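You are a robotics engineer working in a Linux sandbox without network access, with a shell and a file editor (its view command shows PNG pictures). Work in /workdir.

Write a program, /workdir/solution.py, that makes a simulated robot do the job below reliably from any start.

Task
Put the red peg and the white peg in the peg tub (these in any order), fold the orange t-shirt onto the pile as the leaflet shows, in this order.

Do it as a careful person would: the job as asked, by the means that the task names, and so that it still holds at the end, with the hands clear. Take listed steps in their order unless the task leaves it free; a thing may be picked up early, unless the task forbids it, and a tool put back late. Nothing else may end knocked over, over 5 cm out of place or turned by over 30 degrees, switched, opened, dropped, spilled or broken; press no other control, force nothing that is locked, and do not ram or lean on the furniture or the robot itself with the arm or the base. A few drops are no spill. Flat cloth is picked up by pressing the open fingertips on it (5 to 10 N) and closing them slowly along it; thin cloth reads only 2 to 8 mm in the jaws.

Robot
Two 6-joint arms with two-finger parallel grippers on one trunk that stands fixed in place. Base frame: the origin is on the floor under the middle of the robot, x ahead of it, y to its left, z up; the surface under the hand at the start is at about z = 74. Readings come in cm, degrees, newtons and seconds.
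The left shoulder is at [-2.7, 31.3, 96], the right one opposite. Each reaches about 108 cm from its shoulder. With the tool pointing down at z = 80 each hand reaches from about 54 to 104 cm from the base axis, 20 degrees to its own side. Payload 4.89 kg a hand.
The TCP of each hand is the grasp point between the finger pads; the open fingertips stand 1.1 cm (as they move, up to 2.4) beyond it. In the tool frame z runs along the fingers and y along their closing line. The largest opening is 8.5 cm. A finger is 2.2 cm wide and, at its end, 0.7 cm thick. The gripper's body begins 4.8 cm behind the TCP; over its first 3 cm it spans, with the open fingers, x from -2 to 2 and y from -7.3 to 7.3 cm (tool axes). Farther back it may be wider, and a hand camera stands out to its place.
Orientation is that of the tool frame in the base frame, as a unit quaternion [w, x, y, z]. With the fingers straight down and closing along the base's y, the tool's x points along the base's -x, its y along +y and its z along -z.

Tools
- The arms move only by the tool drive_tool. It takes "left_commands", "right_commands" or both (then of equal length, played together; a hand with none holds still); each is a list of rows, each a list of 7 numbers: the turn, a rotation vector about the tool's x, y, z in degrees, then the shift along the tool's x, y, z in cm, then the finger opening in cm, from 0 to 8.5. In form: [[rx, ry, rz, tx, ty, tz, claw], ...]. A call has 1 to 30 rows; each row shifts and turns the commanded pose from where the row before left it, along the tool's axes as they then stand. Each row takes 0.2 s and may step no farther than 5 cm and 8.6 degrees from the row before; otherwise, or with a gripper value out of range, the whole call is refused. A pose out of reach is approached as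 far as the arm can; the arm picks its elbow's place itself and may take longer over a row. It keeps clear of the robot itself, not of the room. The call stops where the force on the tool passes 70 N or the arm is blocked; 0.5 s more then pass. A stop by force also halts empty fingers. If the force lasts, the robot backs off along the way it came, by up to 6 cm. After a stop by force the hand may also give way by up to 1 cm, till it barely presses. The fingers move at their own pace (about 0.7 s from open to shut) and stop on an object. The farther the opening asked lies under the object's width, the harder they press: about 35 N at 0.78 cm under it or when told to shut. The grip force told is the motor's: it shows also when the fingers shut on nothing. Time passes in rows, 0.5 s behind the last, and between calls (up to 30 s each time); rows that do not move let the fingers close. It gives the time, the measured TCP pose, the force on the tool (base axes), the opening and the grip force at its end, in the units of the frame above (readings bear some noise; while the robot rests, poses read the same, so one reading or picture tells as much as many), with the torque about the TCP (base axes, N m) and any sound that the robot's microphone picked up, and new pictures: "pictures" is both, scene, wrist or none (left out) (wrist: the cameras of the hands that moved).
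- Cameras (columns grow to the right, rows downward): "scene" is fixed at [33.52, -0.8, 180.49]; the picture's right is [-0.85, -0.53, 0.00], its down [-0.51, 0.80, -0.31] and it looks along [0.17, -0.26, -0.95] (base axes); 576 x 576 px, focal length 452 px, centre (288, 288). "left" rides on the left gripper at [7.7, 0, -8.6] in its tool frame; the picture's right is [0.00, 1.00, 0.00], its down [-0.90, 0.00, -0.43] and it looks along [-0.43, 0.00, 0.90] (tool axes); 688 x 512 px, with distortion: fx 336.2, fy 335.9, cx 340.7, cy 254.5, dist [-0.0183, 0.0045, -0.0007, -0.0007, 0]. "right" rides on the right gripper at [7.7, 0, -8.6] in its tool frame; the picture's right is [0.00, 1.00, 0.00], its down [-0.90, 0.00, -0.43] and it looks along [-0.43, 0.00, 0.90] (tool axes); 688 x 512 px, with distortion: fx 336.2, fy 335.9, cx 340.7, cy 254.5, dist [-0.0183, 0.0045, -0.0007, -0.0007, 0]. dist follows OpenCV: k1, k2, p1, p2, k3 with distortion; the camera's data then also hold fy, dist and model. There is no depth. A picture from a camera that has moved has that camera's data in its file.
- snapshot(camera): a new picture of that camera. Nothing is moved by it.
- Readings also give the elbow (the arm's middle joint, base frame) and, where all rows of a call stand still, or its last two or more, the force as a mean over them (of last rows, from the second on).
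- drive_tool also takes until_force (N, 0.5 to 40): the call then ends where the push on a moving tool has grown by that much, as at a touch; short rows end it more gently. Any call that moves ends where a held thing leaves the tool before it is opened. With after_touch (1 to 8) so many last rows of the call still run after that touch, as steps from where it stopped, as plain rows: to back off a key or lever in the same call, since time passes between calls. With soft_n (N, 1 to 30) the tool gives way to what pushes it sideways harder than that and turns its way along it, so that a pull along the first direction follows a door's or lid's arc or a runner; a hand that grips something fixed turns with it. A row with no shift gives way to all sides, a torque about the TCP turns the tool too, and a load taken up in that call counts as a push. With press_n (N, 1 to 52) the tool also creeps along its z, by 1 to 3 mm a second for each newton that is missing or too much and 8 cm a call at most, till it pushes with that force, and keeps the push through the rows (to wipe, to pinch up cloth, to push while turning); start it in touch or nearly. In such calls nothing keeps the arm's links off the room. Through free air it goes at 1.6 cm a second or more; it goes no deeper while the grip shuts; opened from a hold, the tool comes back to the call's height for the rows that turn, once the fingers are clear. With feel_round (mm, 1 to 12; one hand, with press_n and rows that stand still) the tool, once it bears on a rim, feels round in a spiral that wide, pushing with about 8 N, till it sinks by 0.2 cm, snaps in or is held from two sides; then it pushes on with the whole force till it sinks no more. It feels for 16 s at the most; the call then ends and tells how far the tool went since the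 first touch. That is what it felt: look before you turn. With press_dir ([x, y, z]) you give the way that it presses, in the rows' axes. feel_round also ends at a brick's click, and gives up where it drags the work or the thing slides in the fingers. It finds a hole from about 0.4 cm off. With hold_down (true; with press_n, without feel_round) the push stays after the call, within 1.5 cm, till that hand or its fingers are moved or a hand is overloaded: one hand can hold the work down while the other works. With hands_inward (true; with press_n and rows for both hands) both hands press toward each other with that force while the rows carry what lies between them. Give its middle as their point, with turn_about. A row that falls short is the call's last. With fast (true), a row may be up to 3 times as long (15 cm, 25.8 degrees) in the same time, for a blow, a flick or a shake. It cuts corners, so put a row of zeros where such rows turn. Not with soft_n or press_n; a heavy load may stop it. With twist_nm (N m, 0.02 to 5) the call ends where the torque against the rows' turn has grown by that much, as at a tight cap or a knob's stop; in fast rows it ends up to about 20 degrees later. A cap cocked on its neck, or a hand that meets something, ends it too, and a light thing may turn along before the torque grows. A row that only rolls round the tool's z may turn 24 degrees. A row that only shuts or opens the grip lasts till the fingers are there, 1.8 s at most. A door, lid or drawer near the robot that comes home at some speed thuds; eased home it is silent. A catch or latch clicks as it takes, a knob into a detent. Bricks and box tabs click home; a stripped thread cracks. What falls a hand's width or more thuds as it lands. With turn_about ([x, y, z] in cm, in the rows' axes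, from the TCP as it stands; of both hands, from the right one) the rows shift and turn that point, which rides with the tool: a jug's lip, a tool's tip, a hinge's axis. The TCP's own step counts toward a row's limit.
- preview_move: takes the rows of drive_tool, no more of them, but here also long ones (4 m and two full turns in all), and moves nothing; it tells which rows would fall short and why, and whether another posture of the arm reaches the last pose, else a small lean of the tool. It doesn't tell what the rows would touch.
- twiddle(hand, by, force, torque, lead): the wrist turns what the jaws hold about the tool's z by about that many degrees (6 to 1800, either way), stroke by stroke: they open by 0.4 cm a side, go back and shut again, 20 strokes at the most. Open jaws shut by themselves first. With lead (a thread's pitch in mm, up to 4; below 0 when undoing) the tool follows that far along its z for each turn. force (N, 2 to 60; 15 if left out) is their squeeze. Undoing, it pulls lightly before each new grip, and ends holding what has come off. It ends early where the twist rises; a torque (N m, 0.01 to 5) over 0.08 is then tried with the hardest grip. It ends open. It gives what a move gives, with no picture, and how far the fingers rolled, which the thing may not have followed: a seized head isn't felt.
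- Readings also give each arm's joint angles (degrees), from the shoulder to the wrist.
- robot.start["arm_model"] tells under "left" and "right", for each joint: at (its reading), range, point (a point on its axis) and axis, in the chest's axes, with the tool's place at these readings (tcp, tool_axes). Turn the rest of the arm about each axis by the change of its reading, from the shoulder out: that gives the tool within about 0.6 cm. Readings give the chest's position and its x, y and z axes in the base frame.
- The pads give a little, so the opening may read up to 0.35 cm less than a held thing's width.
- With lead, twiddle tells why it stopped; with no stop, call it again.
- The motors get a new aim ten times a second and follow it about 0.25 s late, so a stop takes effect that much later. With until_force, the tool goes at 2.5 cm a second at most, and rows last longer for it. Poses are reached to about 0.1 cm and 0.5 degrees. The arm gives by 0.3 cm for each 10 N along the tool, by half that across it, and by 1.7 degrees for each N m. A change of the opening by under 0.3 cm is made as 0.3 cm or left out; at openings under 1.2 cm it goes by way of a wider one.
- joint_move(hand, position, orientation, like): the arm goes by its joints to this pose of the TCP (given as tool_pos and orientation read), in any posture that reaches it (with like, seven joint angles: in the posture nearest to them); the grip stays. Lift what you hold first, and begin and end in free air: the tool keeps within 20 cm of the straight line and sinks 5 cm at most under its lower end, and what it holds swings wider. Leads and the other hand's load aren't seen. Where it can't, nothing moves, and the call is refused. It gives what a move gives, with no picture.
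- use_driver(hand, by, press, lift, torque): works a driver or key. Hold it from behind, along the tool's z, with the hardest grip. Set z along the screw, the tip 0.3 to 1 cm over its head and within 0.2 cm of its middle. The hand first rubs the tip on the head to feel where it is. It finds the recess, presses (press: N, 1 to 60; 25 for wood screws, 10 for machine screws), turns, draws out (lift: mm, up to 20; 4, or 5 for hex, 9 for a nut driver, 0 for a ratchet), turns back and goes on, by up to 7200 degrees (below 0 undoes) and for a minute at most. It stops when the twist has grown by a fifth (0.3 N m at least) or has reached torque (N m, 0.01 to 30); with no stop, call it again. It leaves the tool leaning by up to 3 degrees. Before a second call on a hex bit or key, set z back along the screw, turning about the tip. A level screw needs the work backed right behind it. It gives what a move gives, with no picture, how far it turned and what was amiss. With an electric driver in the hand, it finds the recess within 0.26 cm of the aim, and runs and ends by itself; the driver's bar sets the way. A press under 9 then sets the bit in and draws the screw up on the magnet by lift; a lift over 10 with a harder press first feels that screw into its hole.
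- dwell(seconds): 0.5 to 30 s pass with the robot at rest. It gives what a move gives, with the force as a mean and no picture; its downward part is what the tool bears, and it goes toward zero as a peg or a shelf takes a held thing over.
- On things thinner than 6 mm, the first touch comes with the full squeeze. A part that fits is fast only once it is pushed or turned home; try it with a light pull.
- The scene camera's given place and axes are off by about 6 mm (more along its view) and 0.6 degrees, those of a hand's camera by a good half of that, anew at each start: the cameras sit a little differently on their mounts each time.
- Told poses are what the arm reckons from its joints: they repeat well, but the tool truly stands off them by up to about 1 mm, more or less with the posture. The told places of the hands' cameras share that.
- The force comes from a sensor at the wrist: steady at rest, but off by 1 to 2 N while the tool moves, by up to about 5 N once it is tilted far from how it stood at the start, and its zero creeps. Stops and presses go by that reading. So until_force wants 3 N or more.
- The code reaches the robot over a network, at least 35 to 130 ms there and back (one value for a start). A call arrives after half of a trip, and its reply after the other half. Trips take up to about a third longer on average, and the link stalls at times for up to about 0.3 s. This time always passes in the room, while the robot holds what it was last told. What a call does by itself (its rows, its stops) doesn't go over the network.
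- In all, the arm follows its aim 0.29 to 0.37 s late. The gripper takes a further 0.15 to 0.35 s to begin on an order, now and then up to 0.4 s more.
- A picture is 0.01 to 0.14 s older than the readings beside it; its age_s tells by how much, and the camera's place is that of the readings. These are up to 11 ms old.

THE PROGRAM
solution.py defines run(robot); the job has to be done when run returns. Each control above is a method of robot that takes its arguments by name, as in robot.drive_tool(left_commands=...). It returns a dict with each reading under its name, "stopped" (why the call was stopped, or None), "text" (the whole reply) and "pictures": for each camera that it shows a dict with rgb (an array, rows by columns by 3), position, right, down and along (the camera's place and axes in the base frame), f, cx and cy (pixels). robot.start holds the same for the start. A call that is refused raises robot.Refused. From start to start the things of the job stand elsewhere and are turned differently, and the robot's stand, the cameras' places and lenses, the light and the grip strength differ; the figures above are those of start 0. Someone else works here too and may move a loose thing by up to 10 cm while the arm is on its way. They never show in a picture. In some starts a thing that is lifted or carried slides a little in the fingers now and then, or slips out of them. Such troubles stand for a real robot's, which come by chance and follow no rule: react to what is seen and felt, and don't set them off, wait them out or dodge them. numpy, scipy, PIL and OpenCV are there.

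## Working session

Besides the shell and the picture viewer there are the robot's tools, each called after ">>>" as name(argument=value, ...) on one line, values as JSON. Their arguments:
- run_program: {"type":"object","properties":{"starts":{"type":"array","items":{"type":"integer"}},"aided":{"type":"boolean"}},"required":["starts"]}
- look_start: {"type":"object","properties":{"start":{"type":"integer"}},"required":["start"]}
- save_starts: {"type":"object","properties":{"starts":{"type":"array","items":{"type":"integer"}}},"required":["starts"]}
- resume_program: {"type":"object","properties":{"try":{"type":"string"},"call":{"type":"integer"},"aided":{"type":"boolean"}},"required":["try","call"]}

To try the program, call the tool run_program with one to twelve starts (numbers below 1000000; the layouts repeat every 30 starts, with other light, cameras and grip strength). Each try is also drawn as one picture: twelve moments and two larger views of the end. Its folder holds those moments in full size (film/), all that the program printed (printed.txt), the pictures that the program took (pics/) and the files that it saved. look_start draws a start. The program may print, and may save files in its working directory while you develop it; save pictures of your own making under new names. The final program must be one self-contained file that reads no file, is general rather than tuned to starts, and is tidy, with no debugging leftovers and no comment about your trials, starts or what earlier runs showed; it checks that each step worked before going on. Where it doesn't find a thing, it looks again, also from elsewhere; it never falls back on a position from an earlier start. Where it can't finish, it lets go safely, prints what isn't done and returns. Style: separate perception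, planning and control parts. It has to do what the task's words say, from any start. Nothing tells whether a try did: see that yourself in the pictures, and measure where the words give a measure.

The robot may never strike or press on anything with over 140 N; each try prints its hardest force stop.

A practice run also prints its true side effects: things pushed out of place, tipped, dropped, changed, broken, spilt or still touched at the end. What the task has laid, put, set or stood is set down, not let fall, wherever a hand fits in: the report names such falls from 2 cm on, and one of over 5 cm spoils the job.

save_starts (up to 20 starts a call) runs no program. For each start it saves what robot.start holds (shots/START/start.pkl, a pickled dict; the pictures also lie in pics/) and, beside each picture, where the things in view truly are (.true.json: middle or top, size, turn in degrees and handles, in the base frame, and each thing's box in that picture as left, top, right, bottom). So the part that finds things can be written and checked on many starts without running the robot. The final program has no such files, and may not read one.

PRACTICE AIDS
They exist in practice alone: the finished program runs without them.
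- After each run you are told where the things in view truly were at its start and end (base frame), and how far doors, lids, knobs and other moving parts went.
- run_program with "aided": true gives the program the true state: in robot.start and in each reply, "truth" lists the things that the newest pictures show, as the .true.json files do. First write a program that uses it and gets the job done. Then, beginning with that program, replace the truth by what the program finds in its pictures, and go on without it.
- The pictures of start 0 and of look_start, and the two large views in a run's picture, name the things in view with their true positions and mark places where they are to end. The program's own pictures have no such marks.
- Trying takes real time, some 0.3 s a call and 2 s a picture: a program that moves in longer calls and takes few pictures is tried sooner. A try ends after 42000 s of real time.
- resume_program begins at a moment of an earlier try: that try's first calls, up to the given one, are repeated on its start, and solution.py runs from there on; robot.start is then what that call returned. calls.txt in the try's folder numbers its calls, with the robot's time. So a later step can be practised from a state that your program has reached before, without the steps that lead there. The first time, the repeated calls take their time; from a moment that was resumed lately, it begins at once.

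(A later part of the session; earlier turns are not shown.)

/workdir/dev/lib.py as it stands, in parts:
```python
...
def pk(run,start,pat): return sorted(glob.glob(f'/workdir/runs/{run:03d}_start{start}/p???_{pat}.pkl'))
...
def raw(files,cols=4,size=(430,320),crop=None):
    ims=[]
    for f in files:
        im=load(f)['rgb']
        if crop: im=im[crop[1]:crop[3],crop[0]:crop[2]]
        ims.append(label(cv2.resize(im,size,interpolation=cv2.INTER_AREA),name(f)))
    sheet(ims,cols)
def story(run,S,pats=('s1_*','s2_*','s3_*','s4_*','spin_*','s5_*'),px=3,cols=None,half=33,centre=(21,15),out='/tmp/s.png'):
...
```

```bash
cd /workdir; cat > /tmp/a.py <<'E'
from lib import *
fs=[]
for run,s in ((12,124),(13,163),(13,164),(13,179),(13,151),(13,168)):
    fs+=pk(run,s,'s5x0_*')[:2]+pk(run,s,'s5x1_*')[:2]
raw(fs,4,size=(450,300),crop=(150,150,530,403))
E
dev/py /tmp/a.py; for r in 013_start163 013_start164 013_start179 013_start151 013_start168 013_start152; do echo "== $r"; awk '/plan s5/{p=1} p' runs/$r/log.txt | grep -E "n=|truth s5hang" | sed -e "s/real=[0-9]* //" -e "s/'corners'.*'top_z'/top/" -e "s/'lies_open'.*'neck'/neck/" | uniq | awk '/truth/{n++; if(n%2) next} {print}' | sed -n '2,9p' | cut -c1-200; done
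```

```text
== 013_start163
  t=283.4 n=3   l:[7.7, 30.4, 1.3, 8.9, 30.0, -9.5] w=4.65 F=[0.0, 0.4, 0.5] r:[20.8, 31.4, 1.4, 2.0, 0.5, -14.0] w=4.65 F=[-0.2, -0.6, 0.8]
  t=287.2 n=9 {'press_n': 7}  l:[8.2, 30.2, 0.5, 8.9, 30.0, -9.9] w=0.32 F=[0.0, -1.3, 8.3] r:[20.8, 31.3, 0.5, 2.1, 0.7, -14.2] w=0.48 F=[-0.8, -0.3, 6.9]
  t=288.8 n=3   l:[7.9, 25.3, 8.6, 6.4, 29.4, -13.7] w=0.32 F=[0.4, 0.7, -1.0] r:[20.9, 26.1, 8.8, 2.2, 0.2, -10.0] w=0.37 F=[-0.2, -0.5, 0.2]
   truth s5hang {'centre': [15.1, 21.2, 3.1], top: 84.3, 'own_corners': [[25.2, 17.8, 0.7], [24.9, 25.1, 3.5], [16.6, 19.8, 1.0], [17.6, 25.0, 2.4]], neck: [26.4, 23.4, 1.0]}
  t=291.4 n=8   l:[4.5, 11.9, 14.9, 3.9, 29.6, -19.7] w=0.32 F=[0.5, 0.3, -0.3] r:[17.4, 12.5, 15.0, 4.5, 0.4, -4.6] w=0.37 F=[0.2, -0.2, -0.2]
   truth s5hang {'centre': [11.6, 12.1, 6.7], top: 90.6, 'own_corners': [[20.3, 16.5, 1.0], [21.1, 12.6, 9.5], [12.4, 13.8, 3.2], [13.7, 13.3, 8.2]], neck: [22.0, 15.8, 5.9]}
  t=295.1 n=9   l:[6.3, -14.4, 10.7, -1.0, 27.7, -28.8] w=0.32 F=[0.8, 1.3, -0.1] r:[19.4, -13.9, 10.8, 4.1, -0.2, 2.9] w=0.37 F=[-0.2, 0.2, -0.1]
  t=296.4 n=2   l:[6.6, -19.0, 6.2, -2.6, 26.6, -31.0] w=0.32 F=[0.5, 1.3, 0.4] r:[19.6, -18.4, 6.1, 4.1, -0.4, 5.3] w=0.37 F=[-0.3, 0.3, -0.6]
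== 013_start164
  t=370.4 n=2   r:[6.2, 29.5, 1.3, 9.8, 14.1, -11.9] w=4.64 F=[-0.6, 0.3, 0.4] l:[21.4, 32.1, 1.3, 9.4, -5.2, -15.3] w=4.64 F=[0.6, 0.7, 0.9]
  t=373.5 n=9 {'press_n': 7}  r:[6.6, 29.3, 0.4, 9.8, 14.7, -12.1] w=0.61 F=[0.4, -1.7, 10.0] l:[21.3, 31.9, 0.2, 9.4, -5.1, -15.4] w=0.53 F=[-0.2, -1.1, 8.6]
  t=375.0 n=3   r:[7.1, 24.1, 8.5, 9.5, 13.3, -7.8] w=0.53 F=[0.4, 0.8, -0.4] l:[22.3, 26.7, 8.8, 9.8, -6.5, -11.0] w=0.53 F=[0.2, -0.5, 0.1]
   truth s5hang {'centre': [15.4, 20.3, 3.4], top: 84.6, 'own_corners': [[26.3, 15.8, 1.2], [21.2, 21.7, 3.0], [19.4, 22.9, 2.1], [15.2, 22.6, 1.9]], neck: [27.6, 23.4, 0.4]}
  t=377.5 n=8   r:[3.6, 9.1, 15.0, 6.5, 12.4, -3.0] w=0.53 F=[0.4, 0.3, -0.3] l:[18.8, 11.8, 15.0, 6.6, -7.2, -5.5] w=0.53 F=[0.7, 0.4, 0.3]
   truth s5hang {'centre': [11.3, 9.6, 6.7], top: 90.9, 'own_corners': [[21.3, 13.4, 1.1], [14.9, 8.1, 4.6], [16.6, 8.7, 6.7], [10.8, 11.3, 6.9]], neck: [22.7, 13.3, 5.1]}
  t=380.1 n=9   r:[5.9, -13.5, 10.7, 6.3, 11.6, 4.3] w=0.53 F=[0.0, 0.5, -0.4] l:[21.3, -11.9, 10.7, 6.4, -8.2, 2.2] w=0.53 F=[-0.4, 0.5, -0.2]
   truth s5hang {'centre': [11.8, -5.4, 6.2], top: 86.7, 'own_corners': [[20.5, 2.3, 0.9], [15.7, -4.0, 4.8], [17.9, -7.8, 4.3], [12.4, -5.7, 7.3]], neck: [23.9, -3.4, 4.5]}
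== 013_start179
  t=428.4 n=2   l:[9.1, 20.2, 1.4, -2.4, 7.6, -14.2] w=4.6 F=[-0.4, -0.3, -0.2] r:[22.6, 19.9, 1.2, 145.7, -25.0, 6.1] w=5.13 F=[0.8, -0.7, 0.4]
  t=431.4 n=9 {'press_n': 7}  l:[9.3, 19.9, 0.6, -2.4, 7.6, -14.6] w=0.53 F=[-1.5, -2.7, 10.9] r:[22.2, 20.0, 0.5, 145.7, -25.2, 6.3] w=0.44 F=[-2.6, 0.2, 9.3]
  t=434.2 n=9   l:[8.4, 0.7, 14.4, -2.8, 7.5, -4.6] w=0.4 F=[0.4, -1.2, -0.6] r:[20.7, 0.2, 14.5, 177.5, -10.4, -2.9] w=0.4 F=[0.1, 1.3, -0.9]
   truth s5hang {'centre': [15.1, 2.0, 7.3], top: 90.5, 'own_corners': [[24.9, 5.9, 2.4], [26.0, -0.6, 10.8], [17.9, 4.1, 3.3], [16.8, 2.2, 7.5]], neck: [25.4, 3.2, 8.5]}
  t=437.3 n=7   l:[6.7, -12.9, 10.7, 0.1, 8.0, 3.1] w=0.4 F=[-0.1, -1.3, -0.1] r:[19.0, -13.3, 10.7, 205.4, -5.2, 1.6] w=0.4 F=[-0.4, 0.9, -0.4]
   truth s5hang {'centre': [12.8, -6.7, 6.5], top: 86.7, 'own_corners': [[22.9, 0.4, 4.0], [24.3, -9.1, 8.4], [15.5, -2.6, 4.9], [14.6, -7.1, 6.3]], neck: [22.7, -6.3, 7.5]}
  t=438.5 n=2   l:[6.8, -17.5, 6.1, 0.2, 8.0, 5.0] w=0.4 F=[0.1, -1.0, 0.8] r:[19.1, -17.9, 6.2, 211.6, -6.0, 2.3] w=0.4 F=[-0.4, 0.7, 0.4]
  t=439.9 n=2   l:[6.7, -17.5, 6.1, 0.2, 8.0, 5.2] w=2.53 F=[-0.7, -0.7, 0.5] r:[19.1, -17.8, 6.2, 211.6, -6.0, 2.3] w=2.49 F=[0.0, 0.1, 0.0]
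== 013_start151
  t=342.7 n=2   l:[7.7, 20.9, 1.3, -0.1, 4.1, -13.8] w=4.64 F=[-1.2, 0.4, -0.1] r:[24.4, 20.8, 1.0, -55.2, -22.2, 23.4] w=6.47 F=[1.3, -1.3, 1.2]
  t=347.4 n=9 {'press_n': 7}  l:[7.8, 20.8, 0.6, -0.3, 4.1, -14.3] w=0.6 F=[-1.0, -3.1, 9.5] r:[23.9, 21.2, 0.4, -55.4, -22.6, 23.4] w=0.6 F=[-2.6, 0.0, 12.1]
  t=348.8 n=2   l:[7.6, 18.2, 4.5, -0.3, 3.3, -11.7] w=0.56 F=[-0.3, -0.4, -1.3] r:[23.4, 18.1, 4.2, -44.5, -16.2, 14.9] w=0.48 F=[0.4, 0.0, 0.5]
   truth s5hang {'centre': [16.2, 11.5, 1.9], top: 80.5, 'own_corners': [[23.3, 7.6, 2.6], [23.3, 13.3, 2.5], [18.5, 12.0, 2.1], [19.9, 11.8, 2.1]], neck: [29.1, 12.4, 0.2]}
  t=352.2 n=8   l:[7.6, 1.7, 15.1, -0.4, 4.4, -4.5] w=0.56 F=[-0.4, -0.2, -1.2] r:[22.1, 1.7, 15.1, -0.2, -18.2, 4.5] w=0.48 F=[0.6, -0.4, 0.8]
  t=354.8 n=8   l:[6.0, -13.4, 10.7, 0.5, 4.0, 2.8] w=0.56 F=[0.2, 0.1, -0.5] r:[20.5, -13.2, 10.8, 44.5, -14.4, -8.5] w=0.48 F=[1.0, 1.6, 0.8]
   truth s5hang {'centre': [12.9, -5.7, 6.4], top: 86.9, 'own_corners': [[19.3, -0.4, 3.6], [15.8, -7.9, 4.3], [17.4, -4.8, 4.9], [17.5, -5.3, 5.5]], neck: [24.4, -6.4, 5.6]}
  t=356.2 n=2   l:[6.0, -17.8, 6.1, 0.5, 3.7, 5.5] w=0.56 F=[0.1, -0.6, 0.9] r:[20.5, -17.6, 6.1, 55.4, -12.8, -10.4] w=0.48 F=[0.4, 2.0, 1.0]
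== 013_start168
  t=444.6 n=3   l:[11.2, 5.0, 1.3, 16.0, 7.7, 16.7] w=4.59 F=[0.2, 0.7, 0.8] r:[25.0, 10.5, 1.3, 196.5, -0.1, 14.6] w=4.65 F=[1.7, -0.6, 0.2]
  t=447.9 n=9 {'press_n': 7}  l:[11.3, 5.3, 0.6, 16.0, 7.8, 17.2] w=0.81 F=[1.1, 2.4, 9.2] r:[25.0, 10.9, 0.5, 196.5, -0.4, 15.1] w=0.84 F=[1.9, 1.4, 9.9]
  t=452.2 n=16   l:[5.1, -28.8, 7.4, -1.2, 12.0, 11.9] w=0.69 F=[0.2, 0.4, -0.1] r:[19.6, -27.8, 7.3, 178.8, 0.7, 11.9] w=0.81 F=[1.3, 0.4, -0.3]
  t=455.1 n=9   l:[4.8, -22.3, 15.0, -5.5, 12.7, 3.3] w=0.69 F=[-0.3, 0.1, 0.3] r:[19.6, -23.9, 15.0, 174.4, 0.2, 4.8] w=0.81 F=[0.9, -0.4, -0.5]
   truth s5hang {'centre': [11.9, -23.9, 8.4], top: 91.8, 'own_corners': [[20.6, -24.0, 11.8], [20.4, -25.7, 1.3], [14.8, -24.7, 4.0], [16.3, -23.0, 9.0]], neck: [23.5, -24.6, 9.5]}
  t=457.6 n=7   l:[6.4, -6.1, 10.7, -5.7, 11.5, -4.2] w=0.69 F=[0.3, -0.5, 0.7] r:[21.2, -8.9, 10.5, 174.4, -0.0, -3.3] w=0.81 F=[0.6, -0.2, -0.1]
   truth s5hang {'centre': [12.9, -12.6, 7.2], top: 87.1, 'own_corners': [[22.4, -10.1, 8.0], [20.9, -20.6, 5.5], [15.8, -17.2, 5.5], [17.5, -11.5, 5.5]], neck: [24.5, -12.6, 6.1]}
  t=459.1 n=2   l:[6.9, -1.6, 6.1, -5.4, 11.7, -6.3] w=0.69 F=[0.8, -0.7, 0.9] r:[21.6, -4.4, 6.2, 174.5, -0.5, -4.9] w=0.81 F=[0.8, -0.4, 0.7]
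== 013_start152
  t=369.1 n=2   l:[9.2, 9.2, 1.3, -4.9, 21.1, 12.5] w=4.65 F=[1.5, 0.4, -0.6] r:[21.5, 7.8, 1.3, 178.6, 12.3, 13.8] w=4.58 F=[-0.9, -0.1, -0.1]
  t=372.3 n=9 {'press_n': 7}  l:[9.6, 9.6, 0.5, -4.9, 21.5, 13.0] w=0.84 F=[2.9, 0.6, 10.6] r:[21.7, 8.1, 0.6, 178.5, 12.5, 14.6] w=0.63 F=[0.2, 2.2, 9.2]
  t=377.1 n=16   l:[9.7, -25.2, 7.5, 3.0, 19.0, 12.9] w=0.66 F=[2.3, 0.0, -1.0] r:[22.2, -25.1, 7.5, 185.7, 6.4, 12.6] w=0.49 F=[-0.9, 0.6, -0.4]
  t=380.8 n=10   l:[8.9, -23.0, 14.9, 5.2, 19.5, 6.2] w=0.66 F=[1.3, -0.1, -0.4] r:[21.1, -21.8, 15.0, 185.2, 7.9, 5.1] w=0.49 F=[-0.8, 0.2, -0.8]
   truth s5hang {'centre': [14.2, -23.4, 7.9], top: 91.4, 'own_corners': [[24.9, -21.2, 7.0], [24.0, -25.4, 0.5], [9.3, -19.2, 5.1], [15.8, -22.2, 14.3]], neck: [25.1, -24.0, 6.5]}
  t=382.9 n=6   l:[7.3, -7.7, 10.7, 5.6, 20.2, -1.0] w=0.66 F=[1.6, 0.1, -0.3] r:[19.6, -6.1, 10.7, 182.8, 7.9, -2.8] w=0.49 F=[-0.5, 0.0, -0.8]
   truth s5hang {'centre': [12.9, -12.5, 6.9], top: 87.2, 'own_corners': [[23.8, -10.1, 5.3], [22.4, -20.5, 5.0], [9.5, -14.6, 4.6], [14.2, -6.9, 10.2]], neck: [23.7, -12.7, 5.3]}
  t=384.2 n=2   l:[7.0, -3.2, 6.1, 5.3, 20.6, -3.3] w=0.66 F=[1.0, -0.2, -0.2] r:[19.3, -1.7, 6.1, 182.1, 12.2, -4.3] w=0.49 F=[-1.2, -0.4, -0.2]
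```

View /tmp/s.png

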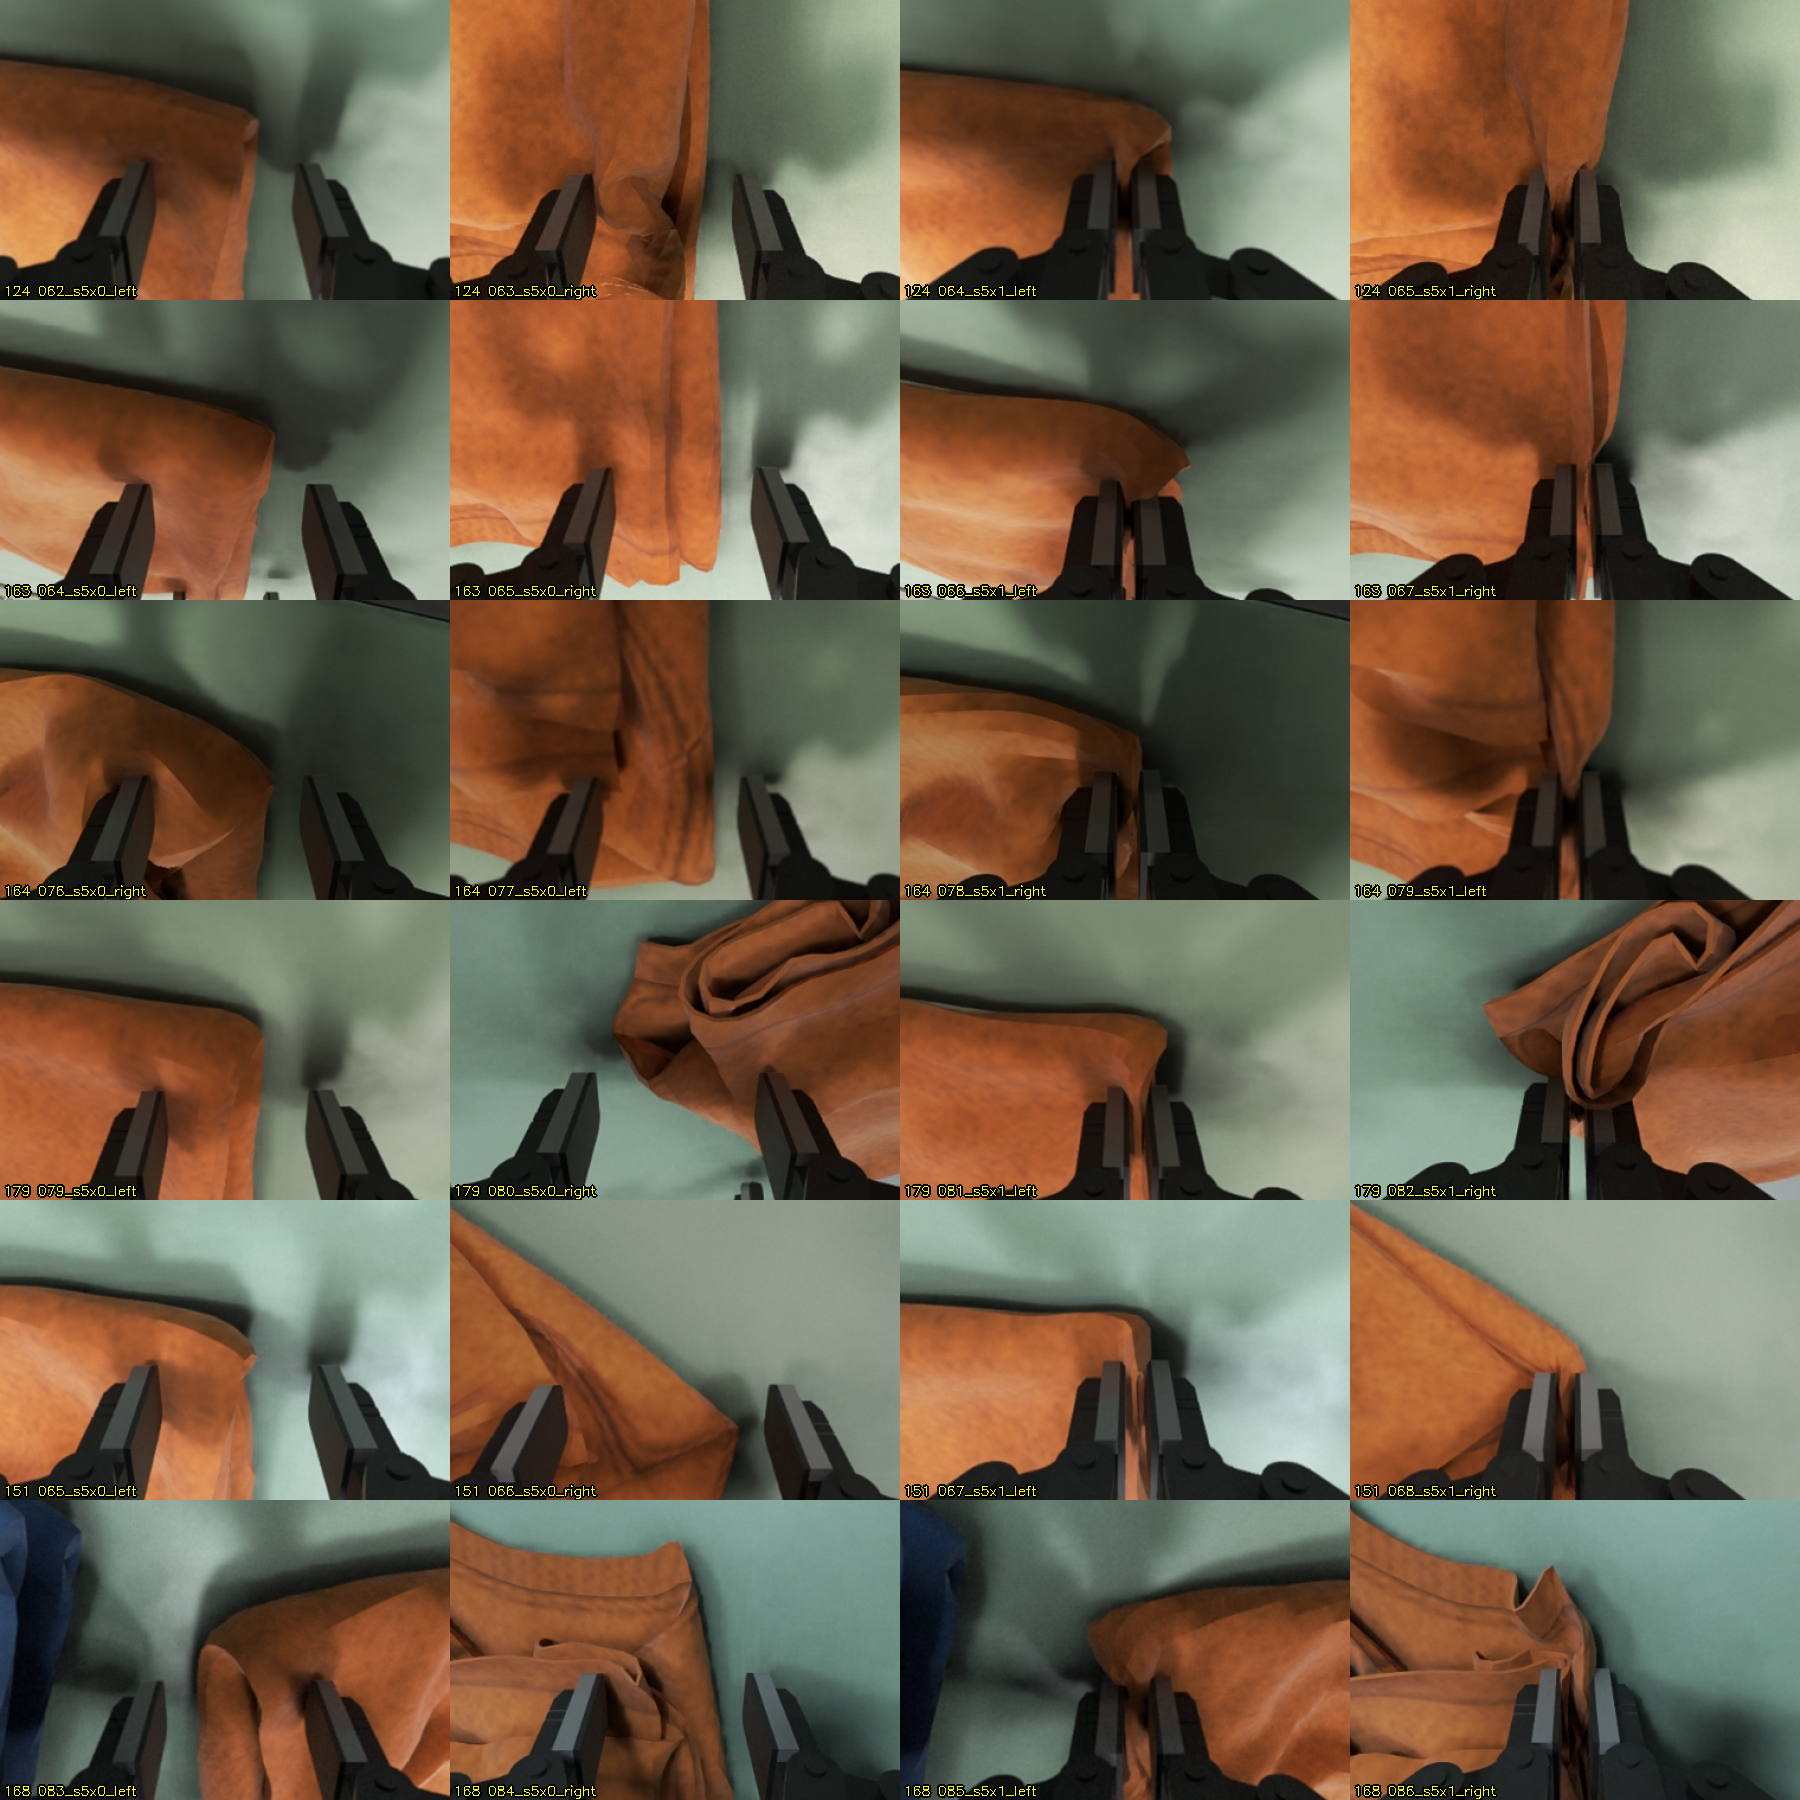

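```bash
cd /workdir; ls old old/*; grep -n "spin" -r old/src_010/*.py | cut -c1-220 | head -30; for r in 013_start163 013_start170 013_start179 012_start124; do echo $r; grep -B3 -A1 "plan s5" runs/$r/log.txt | grep -o "t=[0-9.]* real=[0-9]*"; tail -3 runs/$r/log.txt | grep -o "t=[0-9.]* real=[0-9]*"; done; ls runs/013_start163 | grep -v pkl; which gcc cc g++ clang; python3 -c "import numba" ; python3 -c "import mujoco"
```

```text
old/solution_009.py

old:
solution_009.py
src_009
src_010
src_011
src_012

old/src_009:
10_geometry.py
20_perception.py
30_routes.py
40_control.py

old/src_010:
10_geometry.py
20_perception.py
30_routes.py
35_moves.py
40_control.py
50_job.py
instr.py
var.py

old/src_011:
10_geometry.py
20_perception.py
30_routes.py
35_moves.py
40_control.py
50_job.py
var.py

old/src_012:
10_geometry.py
20_perception.py
30_routes.py
35_moves.py
40_control.py
50_job.py
old/src_010/35_moves.py:148:def spin_moves(packet, middle):
old/src_010/35_moves.py:152:    for hand, turn, closing in product(HANDS, (180, -180), V.get('spinclose', (0, 90))):
old/src_010/35_moves.py:156:        yield Move({hand: hold}, {'spin': {hand: keys}}, Frame(goal + [packet.length / 2, 0], 180))
old/src_010/40_control.py:49:            spin = Rotation.from_matrix(turn.T @ t).as_rotvec(degrees=True)
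old/src_010/40_control.py:50:            rows.append([*map(float, spin), *map(float, turn.T @ (p - position)), float(opening)])
old/src_010/50_job.py:276:    def spin(self, packet):
old/src_010/50_job.py:277:        plan = self.approach(spin_moves(packet, self.middle))
old/src_010/50_job.py:282:            leg = plan.legs['spin'][hand].copy()
old/src_010/50_job.py:291:        if V.get('spin') == 1:
old/src_010/50_job.py:292:            TAG[0] = 'spin'
old/src_010/50_job.py:293:            self.spin(packet)
old/src_010/50_job.py:294:        if V.get('spin') == 2:
old/src_010/50_job.py:295:            TAG[0] = 'spin'
old/src_010/var.py:2:     0:dict(up='a',spin=1,tr='a',scoop=1,spinclose=(0,)),
old/src_010/var.py:3:     20:dict(up='e',spin=1,tr='d',spinclose=(90,)),
old/src_010/var.py:4:     17:dict(up='d',mirror=0,spin=2,tr='a'),
old/src_010/var.py:5:     6:dict(up='b',spin=1,tr='d',trmirror=0,scoop=1,lean=40,press=2.5,spinclose=(0,)),
old/src_010/var.py:6:     10:dict(up='d',arc=11,spin=1,tr='a',press=7,spinclose=(0,)),
old/src_010/var.py:7:     13:dict(up='a',spin=1,tr='d',trmirror=0,scoop=1,spinclose=(90,),press=7),
old/src_010/var.py:8:     12:dict(up='e',spin=2,tr='d',trmirror=0,lean=0),
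old/src_010/var.py:9:     2:dict(up='d',spin=1,tr='a'),
old/src_010/var.py:10:     25:dict(up='a',spin=1,tr='b',scoop=1),
old/src_010/var.py:11:     1:dict(up='e',spin=2,tr='a'),
old/src_010/var.py:12:     29:dict(up='d',arc=7,spin=1,tr='e',press=3)}
013_start163
t=282.0 real=4571
t=338.4 real=6809
013_start170
t=368.6 real=6557
t=439.8 real=8019
013_start179
t=427.3 real=7533
t=539.0 real=8876
012_start124
t=280.6 real=5763
t=312.2 real=7124
calls.txt
film
film.png
log.txt
pics
printed.txt
solution.pywhich: no gcc in (/usr/local/sbin:/usr/local/bin:/usr/sbin:/usr/bin:/sbin:/bin)
which: no cc in (/usr/local/sbin:/usr/local/bin:/usr/sbin:/usr/bin:/sbin:/bin)
which: no g++ in (/usr/local/sbin:/usr/local/bin:/usr/sbin:/usr/bin:/sbin:/bin)
which: no clang in (/usr/local/sbin:/usr/local/bin:/usr/sbin:/usr/bin:/sbin:/bin)
Traceback (most recent call last):
  File "<string>", line 1, in <module>
    import numba
ModuleNotFoundError: No module named 'numba'
```

```bash
cd /workdir; cat > /tmp/a.py <<'E'
from lib import *
story(10,[0,6,13,20,12,17],pats=('s4_*','spin_*','s5_*'),px=4,cols=5,half=32,centre=(25,12))
E
dev/py /tmp/a.py
```

```text
(no output)
```

View /tmp/s.png

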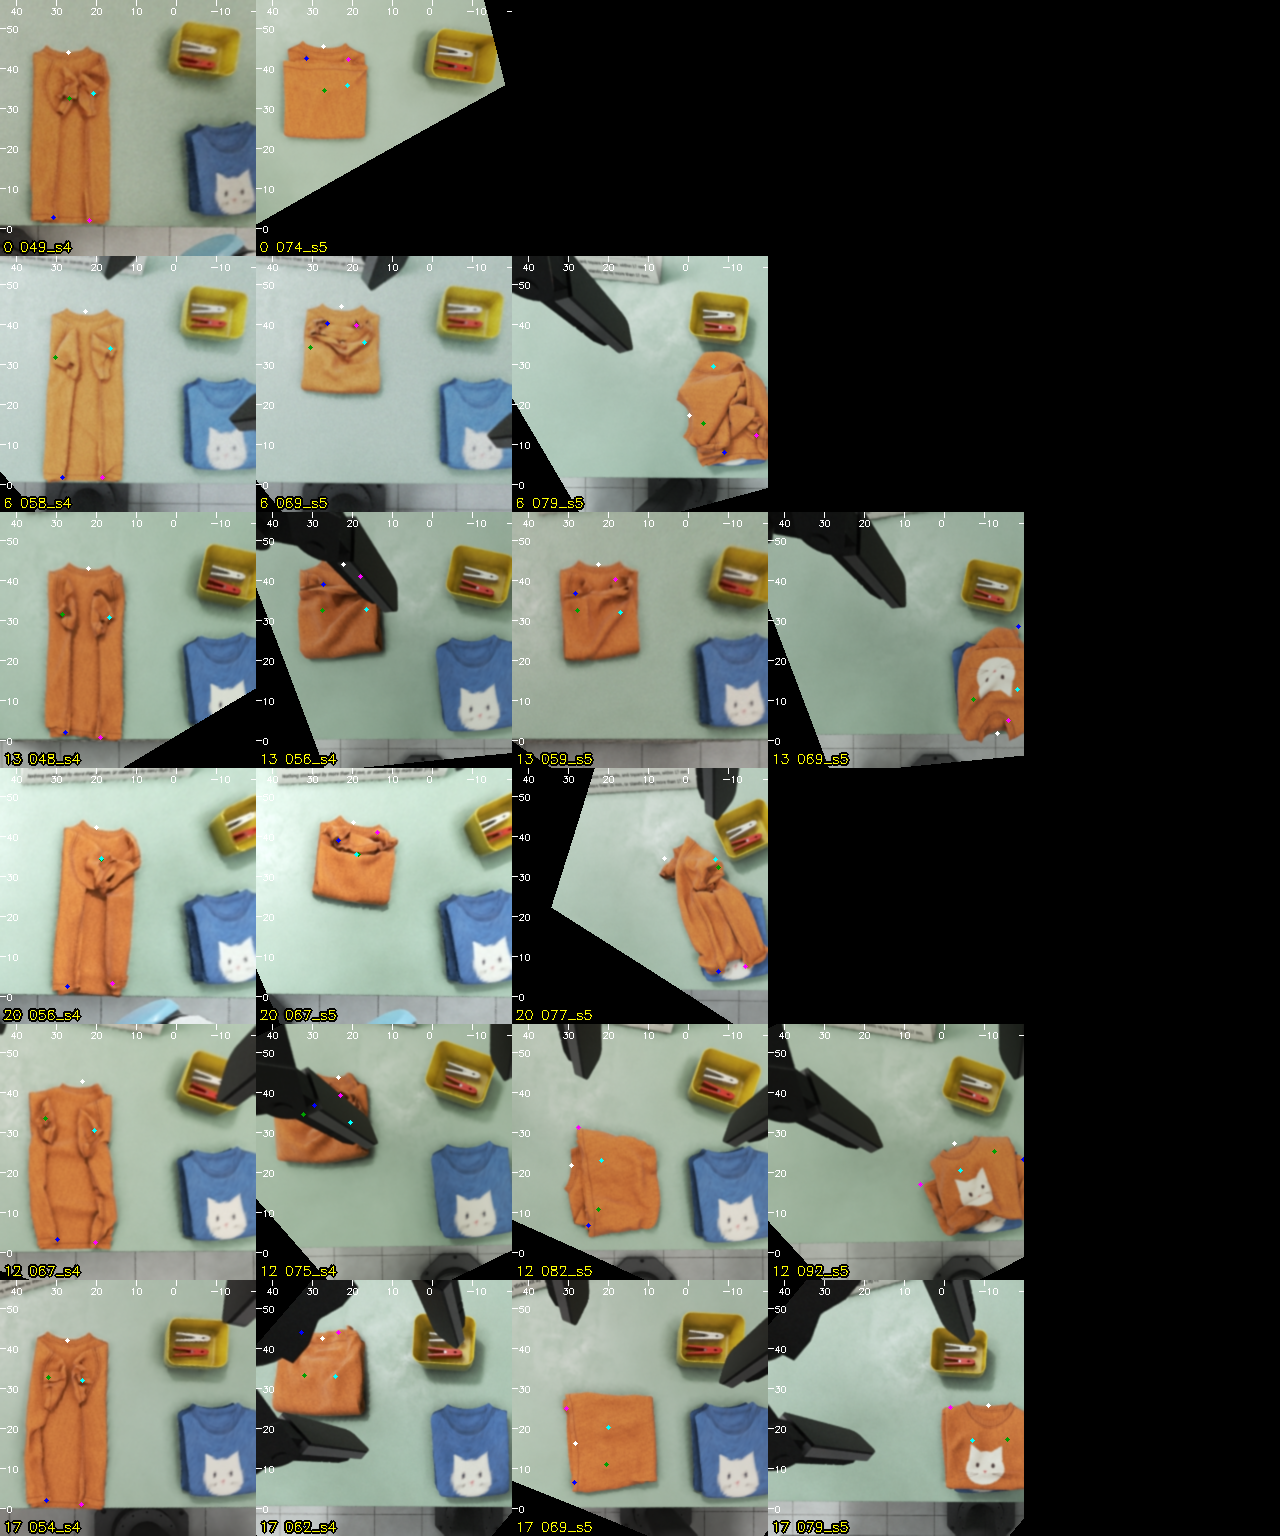

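```bash
cd /workdir; ls; wc -l src/*; cat src/10_geometry.py
```

```text
dev
old
pics
runs
shots
solution.py
src
start0
  181 src/10_geometry.py
  307 src/20_perception.py
  254 src/30_routes.py
  260 src/35_moves.py
  137 src/40_control.py
  325 src/50_job.py
 1464 total
import re
from collections import namedtuple
from dataclasses import dataclass, replace
from itertools import product

import cv2
import numpy as np
from scipy.ndimage import convolve1d
from scipy.spatial.distance import cdist
from scipy.spatial.transform import Rotation

# Lengths are in cm and angles in degrees. Work is planned in the table's frame:
# a runs inward from its near edge, b to the left, h up from its top.

HANDS = ('left', 'right')
SIDE = {'left': 1, 'right': -1}
TABLE_Z = 74.0
UP = np.array([0., 0., 1.])


class Trouble(Exception):
    """A step could not be planned or did not work."""


# ---------------------------------------------------------------- geometry

def unit(v):
    v = np.asarray(v, float)
    return v / np.linalg.norm(v, axis=-1, keepdims=True)


def heading(v):
    return float(np.degrees(np.arctan2(v[1], v[0])))


def towards(angle):
    return np.array([np.cos(np.radians(angle)), np.sin(np.radians(angle))])


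def wrap(angle, period=360):
    return (angle + period / 2) % period - period / 2


@dataclass
class Frame:
    """A level frame: its origin and the heading of its first axis."""
    origin: np.ndarray
    angle: float

    @property
    def axes(self):
        return np.array([towards(self.angle), towards(self.angle + 90)])

    def local(self, points):
        return (np.asarray(points, float) - self.origin) @ self.axes.T

    def outer(self, points):
        return self.origin + np.asarray(points, float) @ self.axes

    def moved(self, shift):
        return Frame(self.origin + shift, self.angle)

    def direction(self, v):
        """A direction of the robot's base frame in this frame."""
        return np.append(self.axes @ np.asarray(v[:2], float), v[2])

    def place(self, p):
        """A point of the robot's base frame in this frame, with its height over the table."""
        return np.append(self.local(p[:2]), p[2] - TABLE_Z)


@dataclass
class Box:
    """Something that stands on the table: its middle and heading, half its length and width, its height."""
    frame: Frame
    half: np.ndarray
    height: float

    @property
    def corners(self):
        return self.frame.outer(np.array([[1, 1], [1, -1], [-1, -1], [-1, 1]]) * self.half)

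    def distance(self, points):
        return np.linalg.norm(np.maximum(0, np.abs(self.frame.local(points)) - self.half), axis=-1)


# ---------------------------------------------------------------- arm model
# A spot is [a, b, h, yaw, lean_a, lean_b]: where the fingertips are, the heading of the
# tool's -x (its camera is behind) and the way and angle by which the fingers lean.

FINGER_TIP = 2.4
FINGER_HALF_WIDTH = 1.1
HAND_CAMERA = np.array([7.7, 0., -8.6])
UPPER_ARM, FOREARM, WRIST_SIDE, WRIST_LINK, TOOL_LENGTH = 42.5, 39.2, 13.4, 10.0, 24.2
LONGEST, SHORTEST, MOST_ROLL, MOST_RISE = 80.8, 20.0, 163.0, 120.0
EASY_SPAN, FAST_SPAN = 78.0, 73.0
TRUNK_FRONT, TRUNK_TOP = 18.0, 11.0
# Spheres that cover the gripper: centre in tool axes, and radius.
TOOL_SPHERES = np.array([[0, 0, -26, 4.6], [0, 0, -20, 4.3], [0, 0, -15, 4.3], [0, 0, -10.5, 4.2],
                         [7.3, 0, -10, 2.9], [0, 4.4, -6, 2.2], [0, -4.4, -6, 2.2], [0, 0, -6, 2.2],
                         [0, 0, -2, 2.0], [0, 0, 1, 2.0]])
UPPER_SPHERES, FINGER_SPHERES = 13, 2


def tool_poses(spots):
    """TCP positions and orientations of spots."""
    spots = np.atleast_2d(spots)
    yaw = np.radians(spots[:, 3])
    c, s, o = np.cos(yaw), np.sin(yaw), np.zeros(len(spots))
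    down = np.array([[-c, -s, o], [-s, c, o], [o, o, o - 1]]).transpose(2, 0, 1)
    lean = Rotation.from_rotvec(np.stack([spots[:, 5], -spots[:, 4], o], 1), degrees=True)
    turn = lean.as_matrix() @ down
    clear = FINGER_HALF_WIDTH * np.abs(turn[:, 2, :1])
    return spots[:, :3] - FINGER_TIP * turn[:, :, 2] + clear * UP, turn


def spot_of(position, turn, yaw_near):
    """The spot of a TCP pose, with the yaw that is nearest to yaw_near."""
    along = turn[:, 2]
    level = np.hypot(*along[:2])
    lean = along[:2] / max(level, 1e-9) * np.degrees(np.arctan2(level, -along[2]))
    upright = Rotation.from_rotvec([-lean[1], lean[0], 0], degrees=True).as_matrix() @ turn
    yaw = yaw_near + wrap(heading(-upright[:, 0]) - yaw_near)
    tip = position + FINGER_TIP * along - FINGER_HALF_WIDTH * abs(turn[2, 0]) * UP
    return np.array([*tip, yaw, *lean])


class Arm:
    """Reach and bulk of one arm, in the given frame."""

    def __init__(self, hand, frame):
        self.side = SIDE[hand]
        self.frame = frame
        self.base = frame.place([6.0, 42.0 * self.side, 96.0])
        self.ahead = -frame.angle

    def bearing(self, point):
        return self.ahead + wrap(heading(np.asarray(point[:2]) - self.base[:2]) - self.ahead)

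    def distance(self, point):
        return float(np.linalg.norm(np.asarray(point[:2]) - self.base[:2]))

    def rest(self, outward):
        bearing = self.ahead + outward * self.side
        return np.array([*(self.base[:2] + 52 * towards(bearing)), 38, bearing, 0, 0])

    def posture(self, spots, easy=EASY_SPAN):
        """For each spot: how hard it is on the arm (inf if out of reach), and spheres over the arm."""
        spots = np.atleast_2d(spots)
        tcp, turn = tool_poses(spots)
        wrist3 = tcp - TOOL_LENGTH * turn[:, :, 2]
        out = wrist3 - self.base
        radius = np.hypot(out[:, 0], out[:, 1])
        swing = np.arctan2(out[:, 1], out[:, 0]) + self.side * np.arcsin(np.minimum(1, WRIST_SIDE / radius))
        forward = np.stack([np.cos(swing), np.sin(swing), 0 * swing], 1)
        left = np.cross(UP, forward)
        wrist2 = wrist3 - WRIST_LINK * unit(np.cross(turn[:, :, 2], left))
        wrist1 = wrist2 + self.side * WRIST_SIDE * left
        span = np.linalg.norm(wrist1 - self.base, axis=1)
        rise = np.arctan2(wrist1[:, 2] - self.base[2], ((wrist1 - self.base) * forward).sum(1)) + np.arccos(
            np.clip((UPPER_ARM ** 2 + span ** 2 - FOREARM ** 2) / (2 * UPPER_ARM * span), -1, 1))
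        elbow = self.base + UPPER_ARM * (forward * np.cos(rise)[:, None] + UP * np.sin(rise)[:, None])
        link = (wrist3 - wrist2) / WRIST_LINK
        roll = np.degrees(np.arctan2((turn[:, :, 0] * np.cross(turn[:, :, 2], link)).sum(1),
                                     -(turn[:, :, 0] * link).sum(1)))
        wound = spots[:, 3] - self.ahead - wrap(np.degrees(swing) - self.ahead)
        fine = ((span < LONGEST) & (span > SHORTEST) & (radius > 22) & (rise < np.radians(MOST_RISE))
                & (np.abs(roll) < MOST_ROLL) & (np.abs(wound) < 215) & ((np.abs(wound) < 120) | (wound * roll > 0)))
        strain = (np.maximum(0, span - easy) / 1.5) ** 2 + (np.maximum(0, 28 - np.minimum(span, radius)) / 5) ** 2

        inner = -self.side * 13.8 * left
        links = [(self.base + inner, self.base + 0 * inner, 2, 10.5), (self.base + inner, elbow + inner, 4, 7.5),
                 (elbow, wrist1, 7, 4.4), (wrist1, wrist2, 3, 4.6), (wrist2, (wrist2 + wrist3) / 2, 2, 4.6)]
        centres = [p + (q - p) * t for p, q, count, _ in links for t in np.linspace(0, 1, count)]
        centres += [tcp + turn @ sphere[:3] for sphere in TOOL_SPHERES]
        centres = np.stack(centres, 1)
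        radii = np.array([size for _, _, count, size in links for _ in range(count)] + list(TOOL_SPHERES[:, 3]))
        off_trunk = np.hypot(np.maximum(0, self.frame.outer(centres[:, :, :2])[:, :, 0] - TRUNK_FRONT),
                             np.maximum(0, centres[:, :, 2] - TRUNK_TOP))
        fine &= (off_trunk > radii)[:, UPPER_SPHERES:].all(1)
        return np.where(fine, strain, np.inf), centres, radii
```

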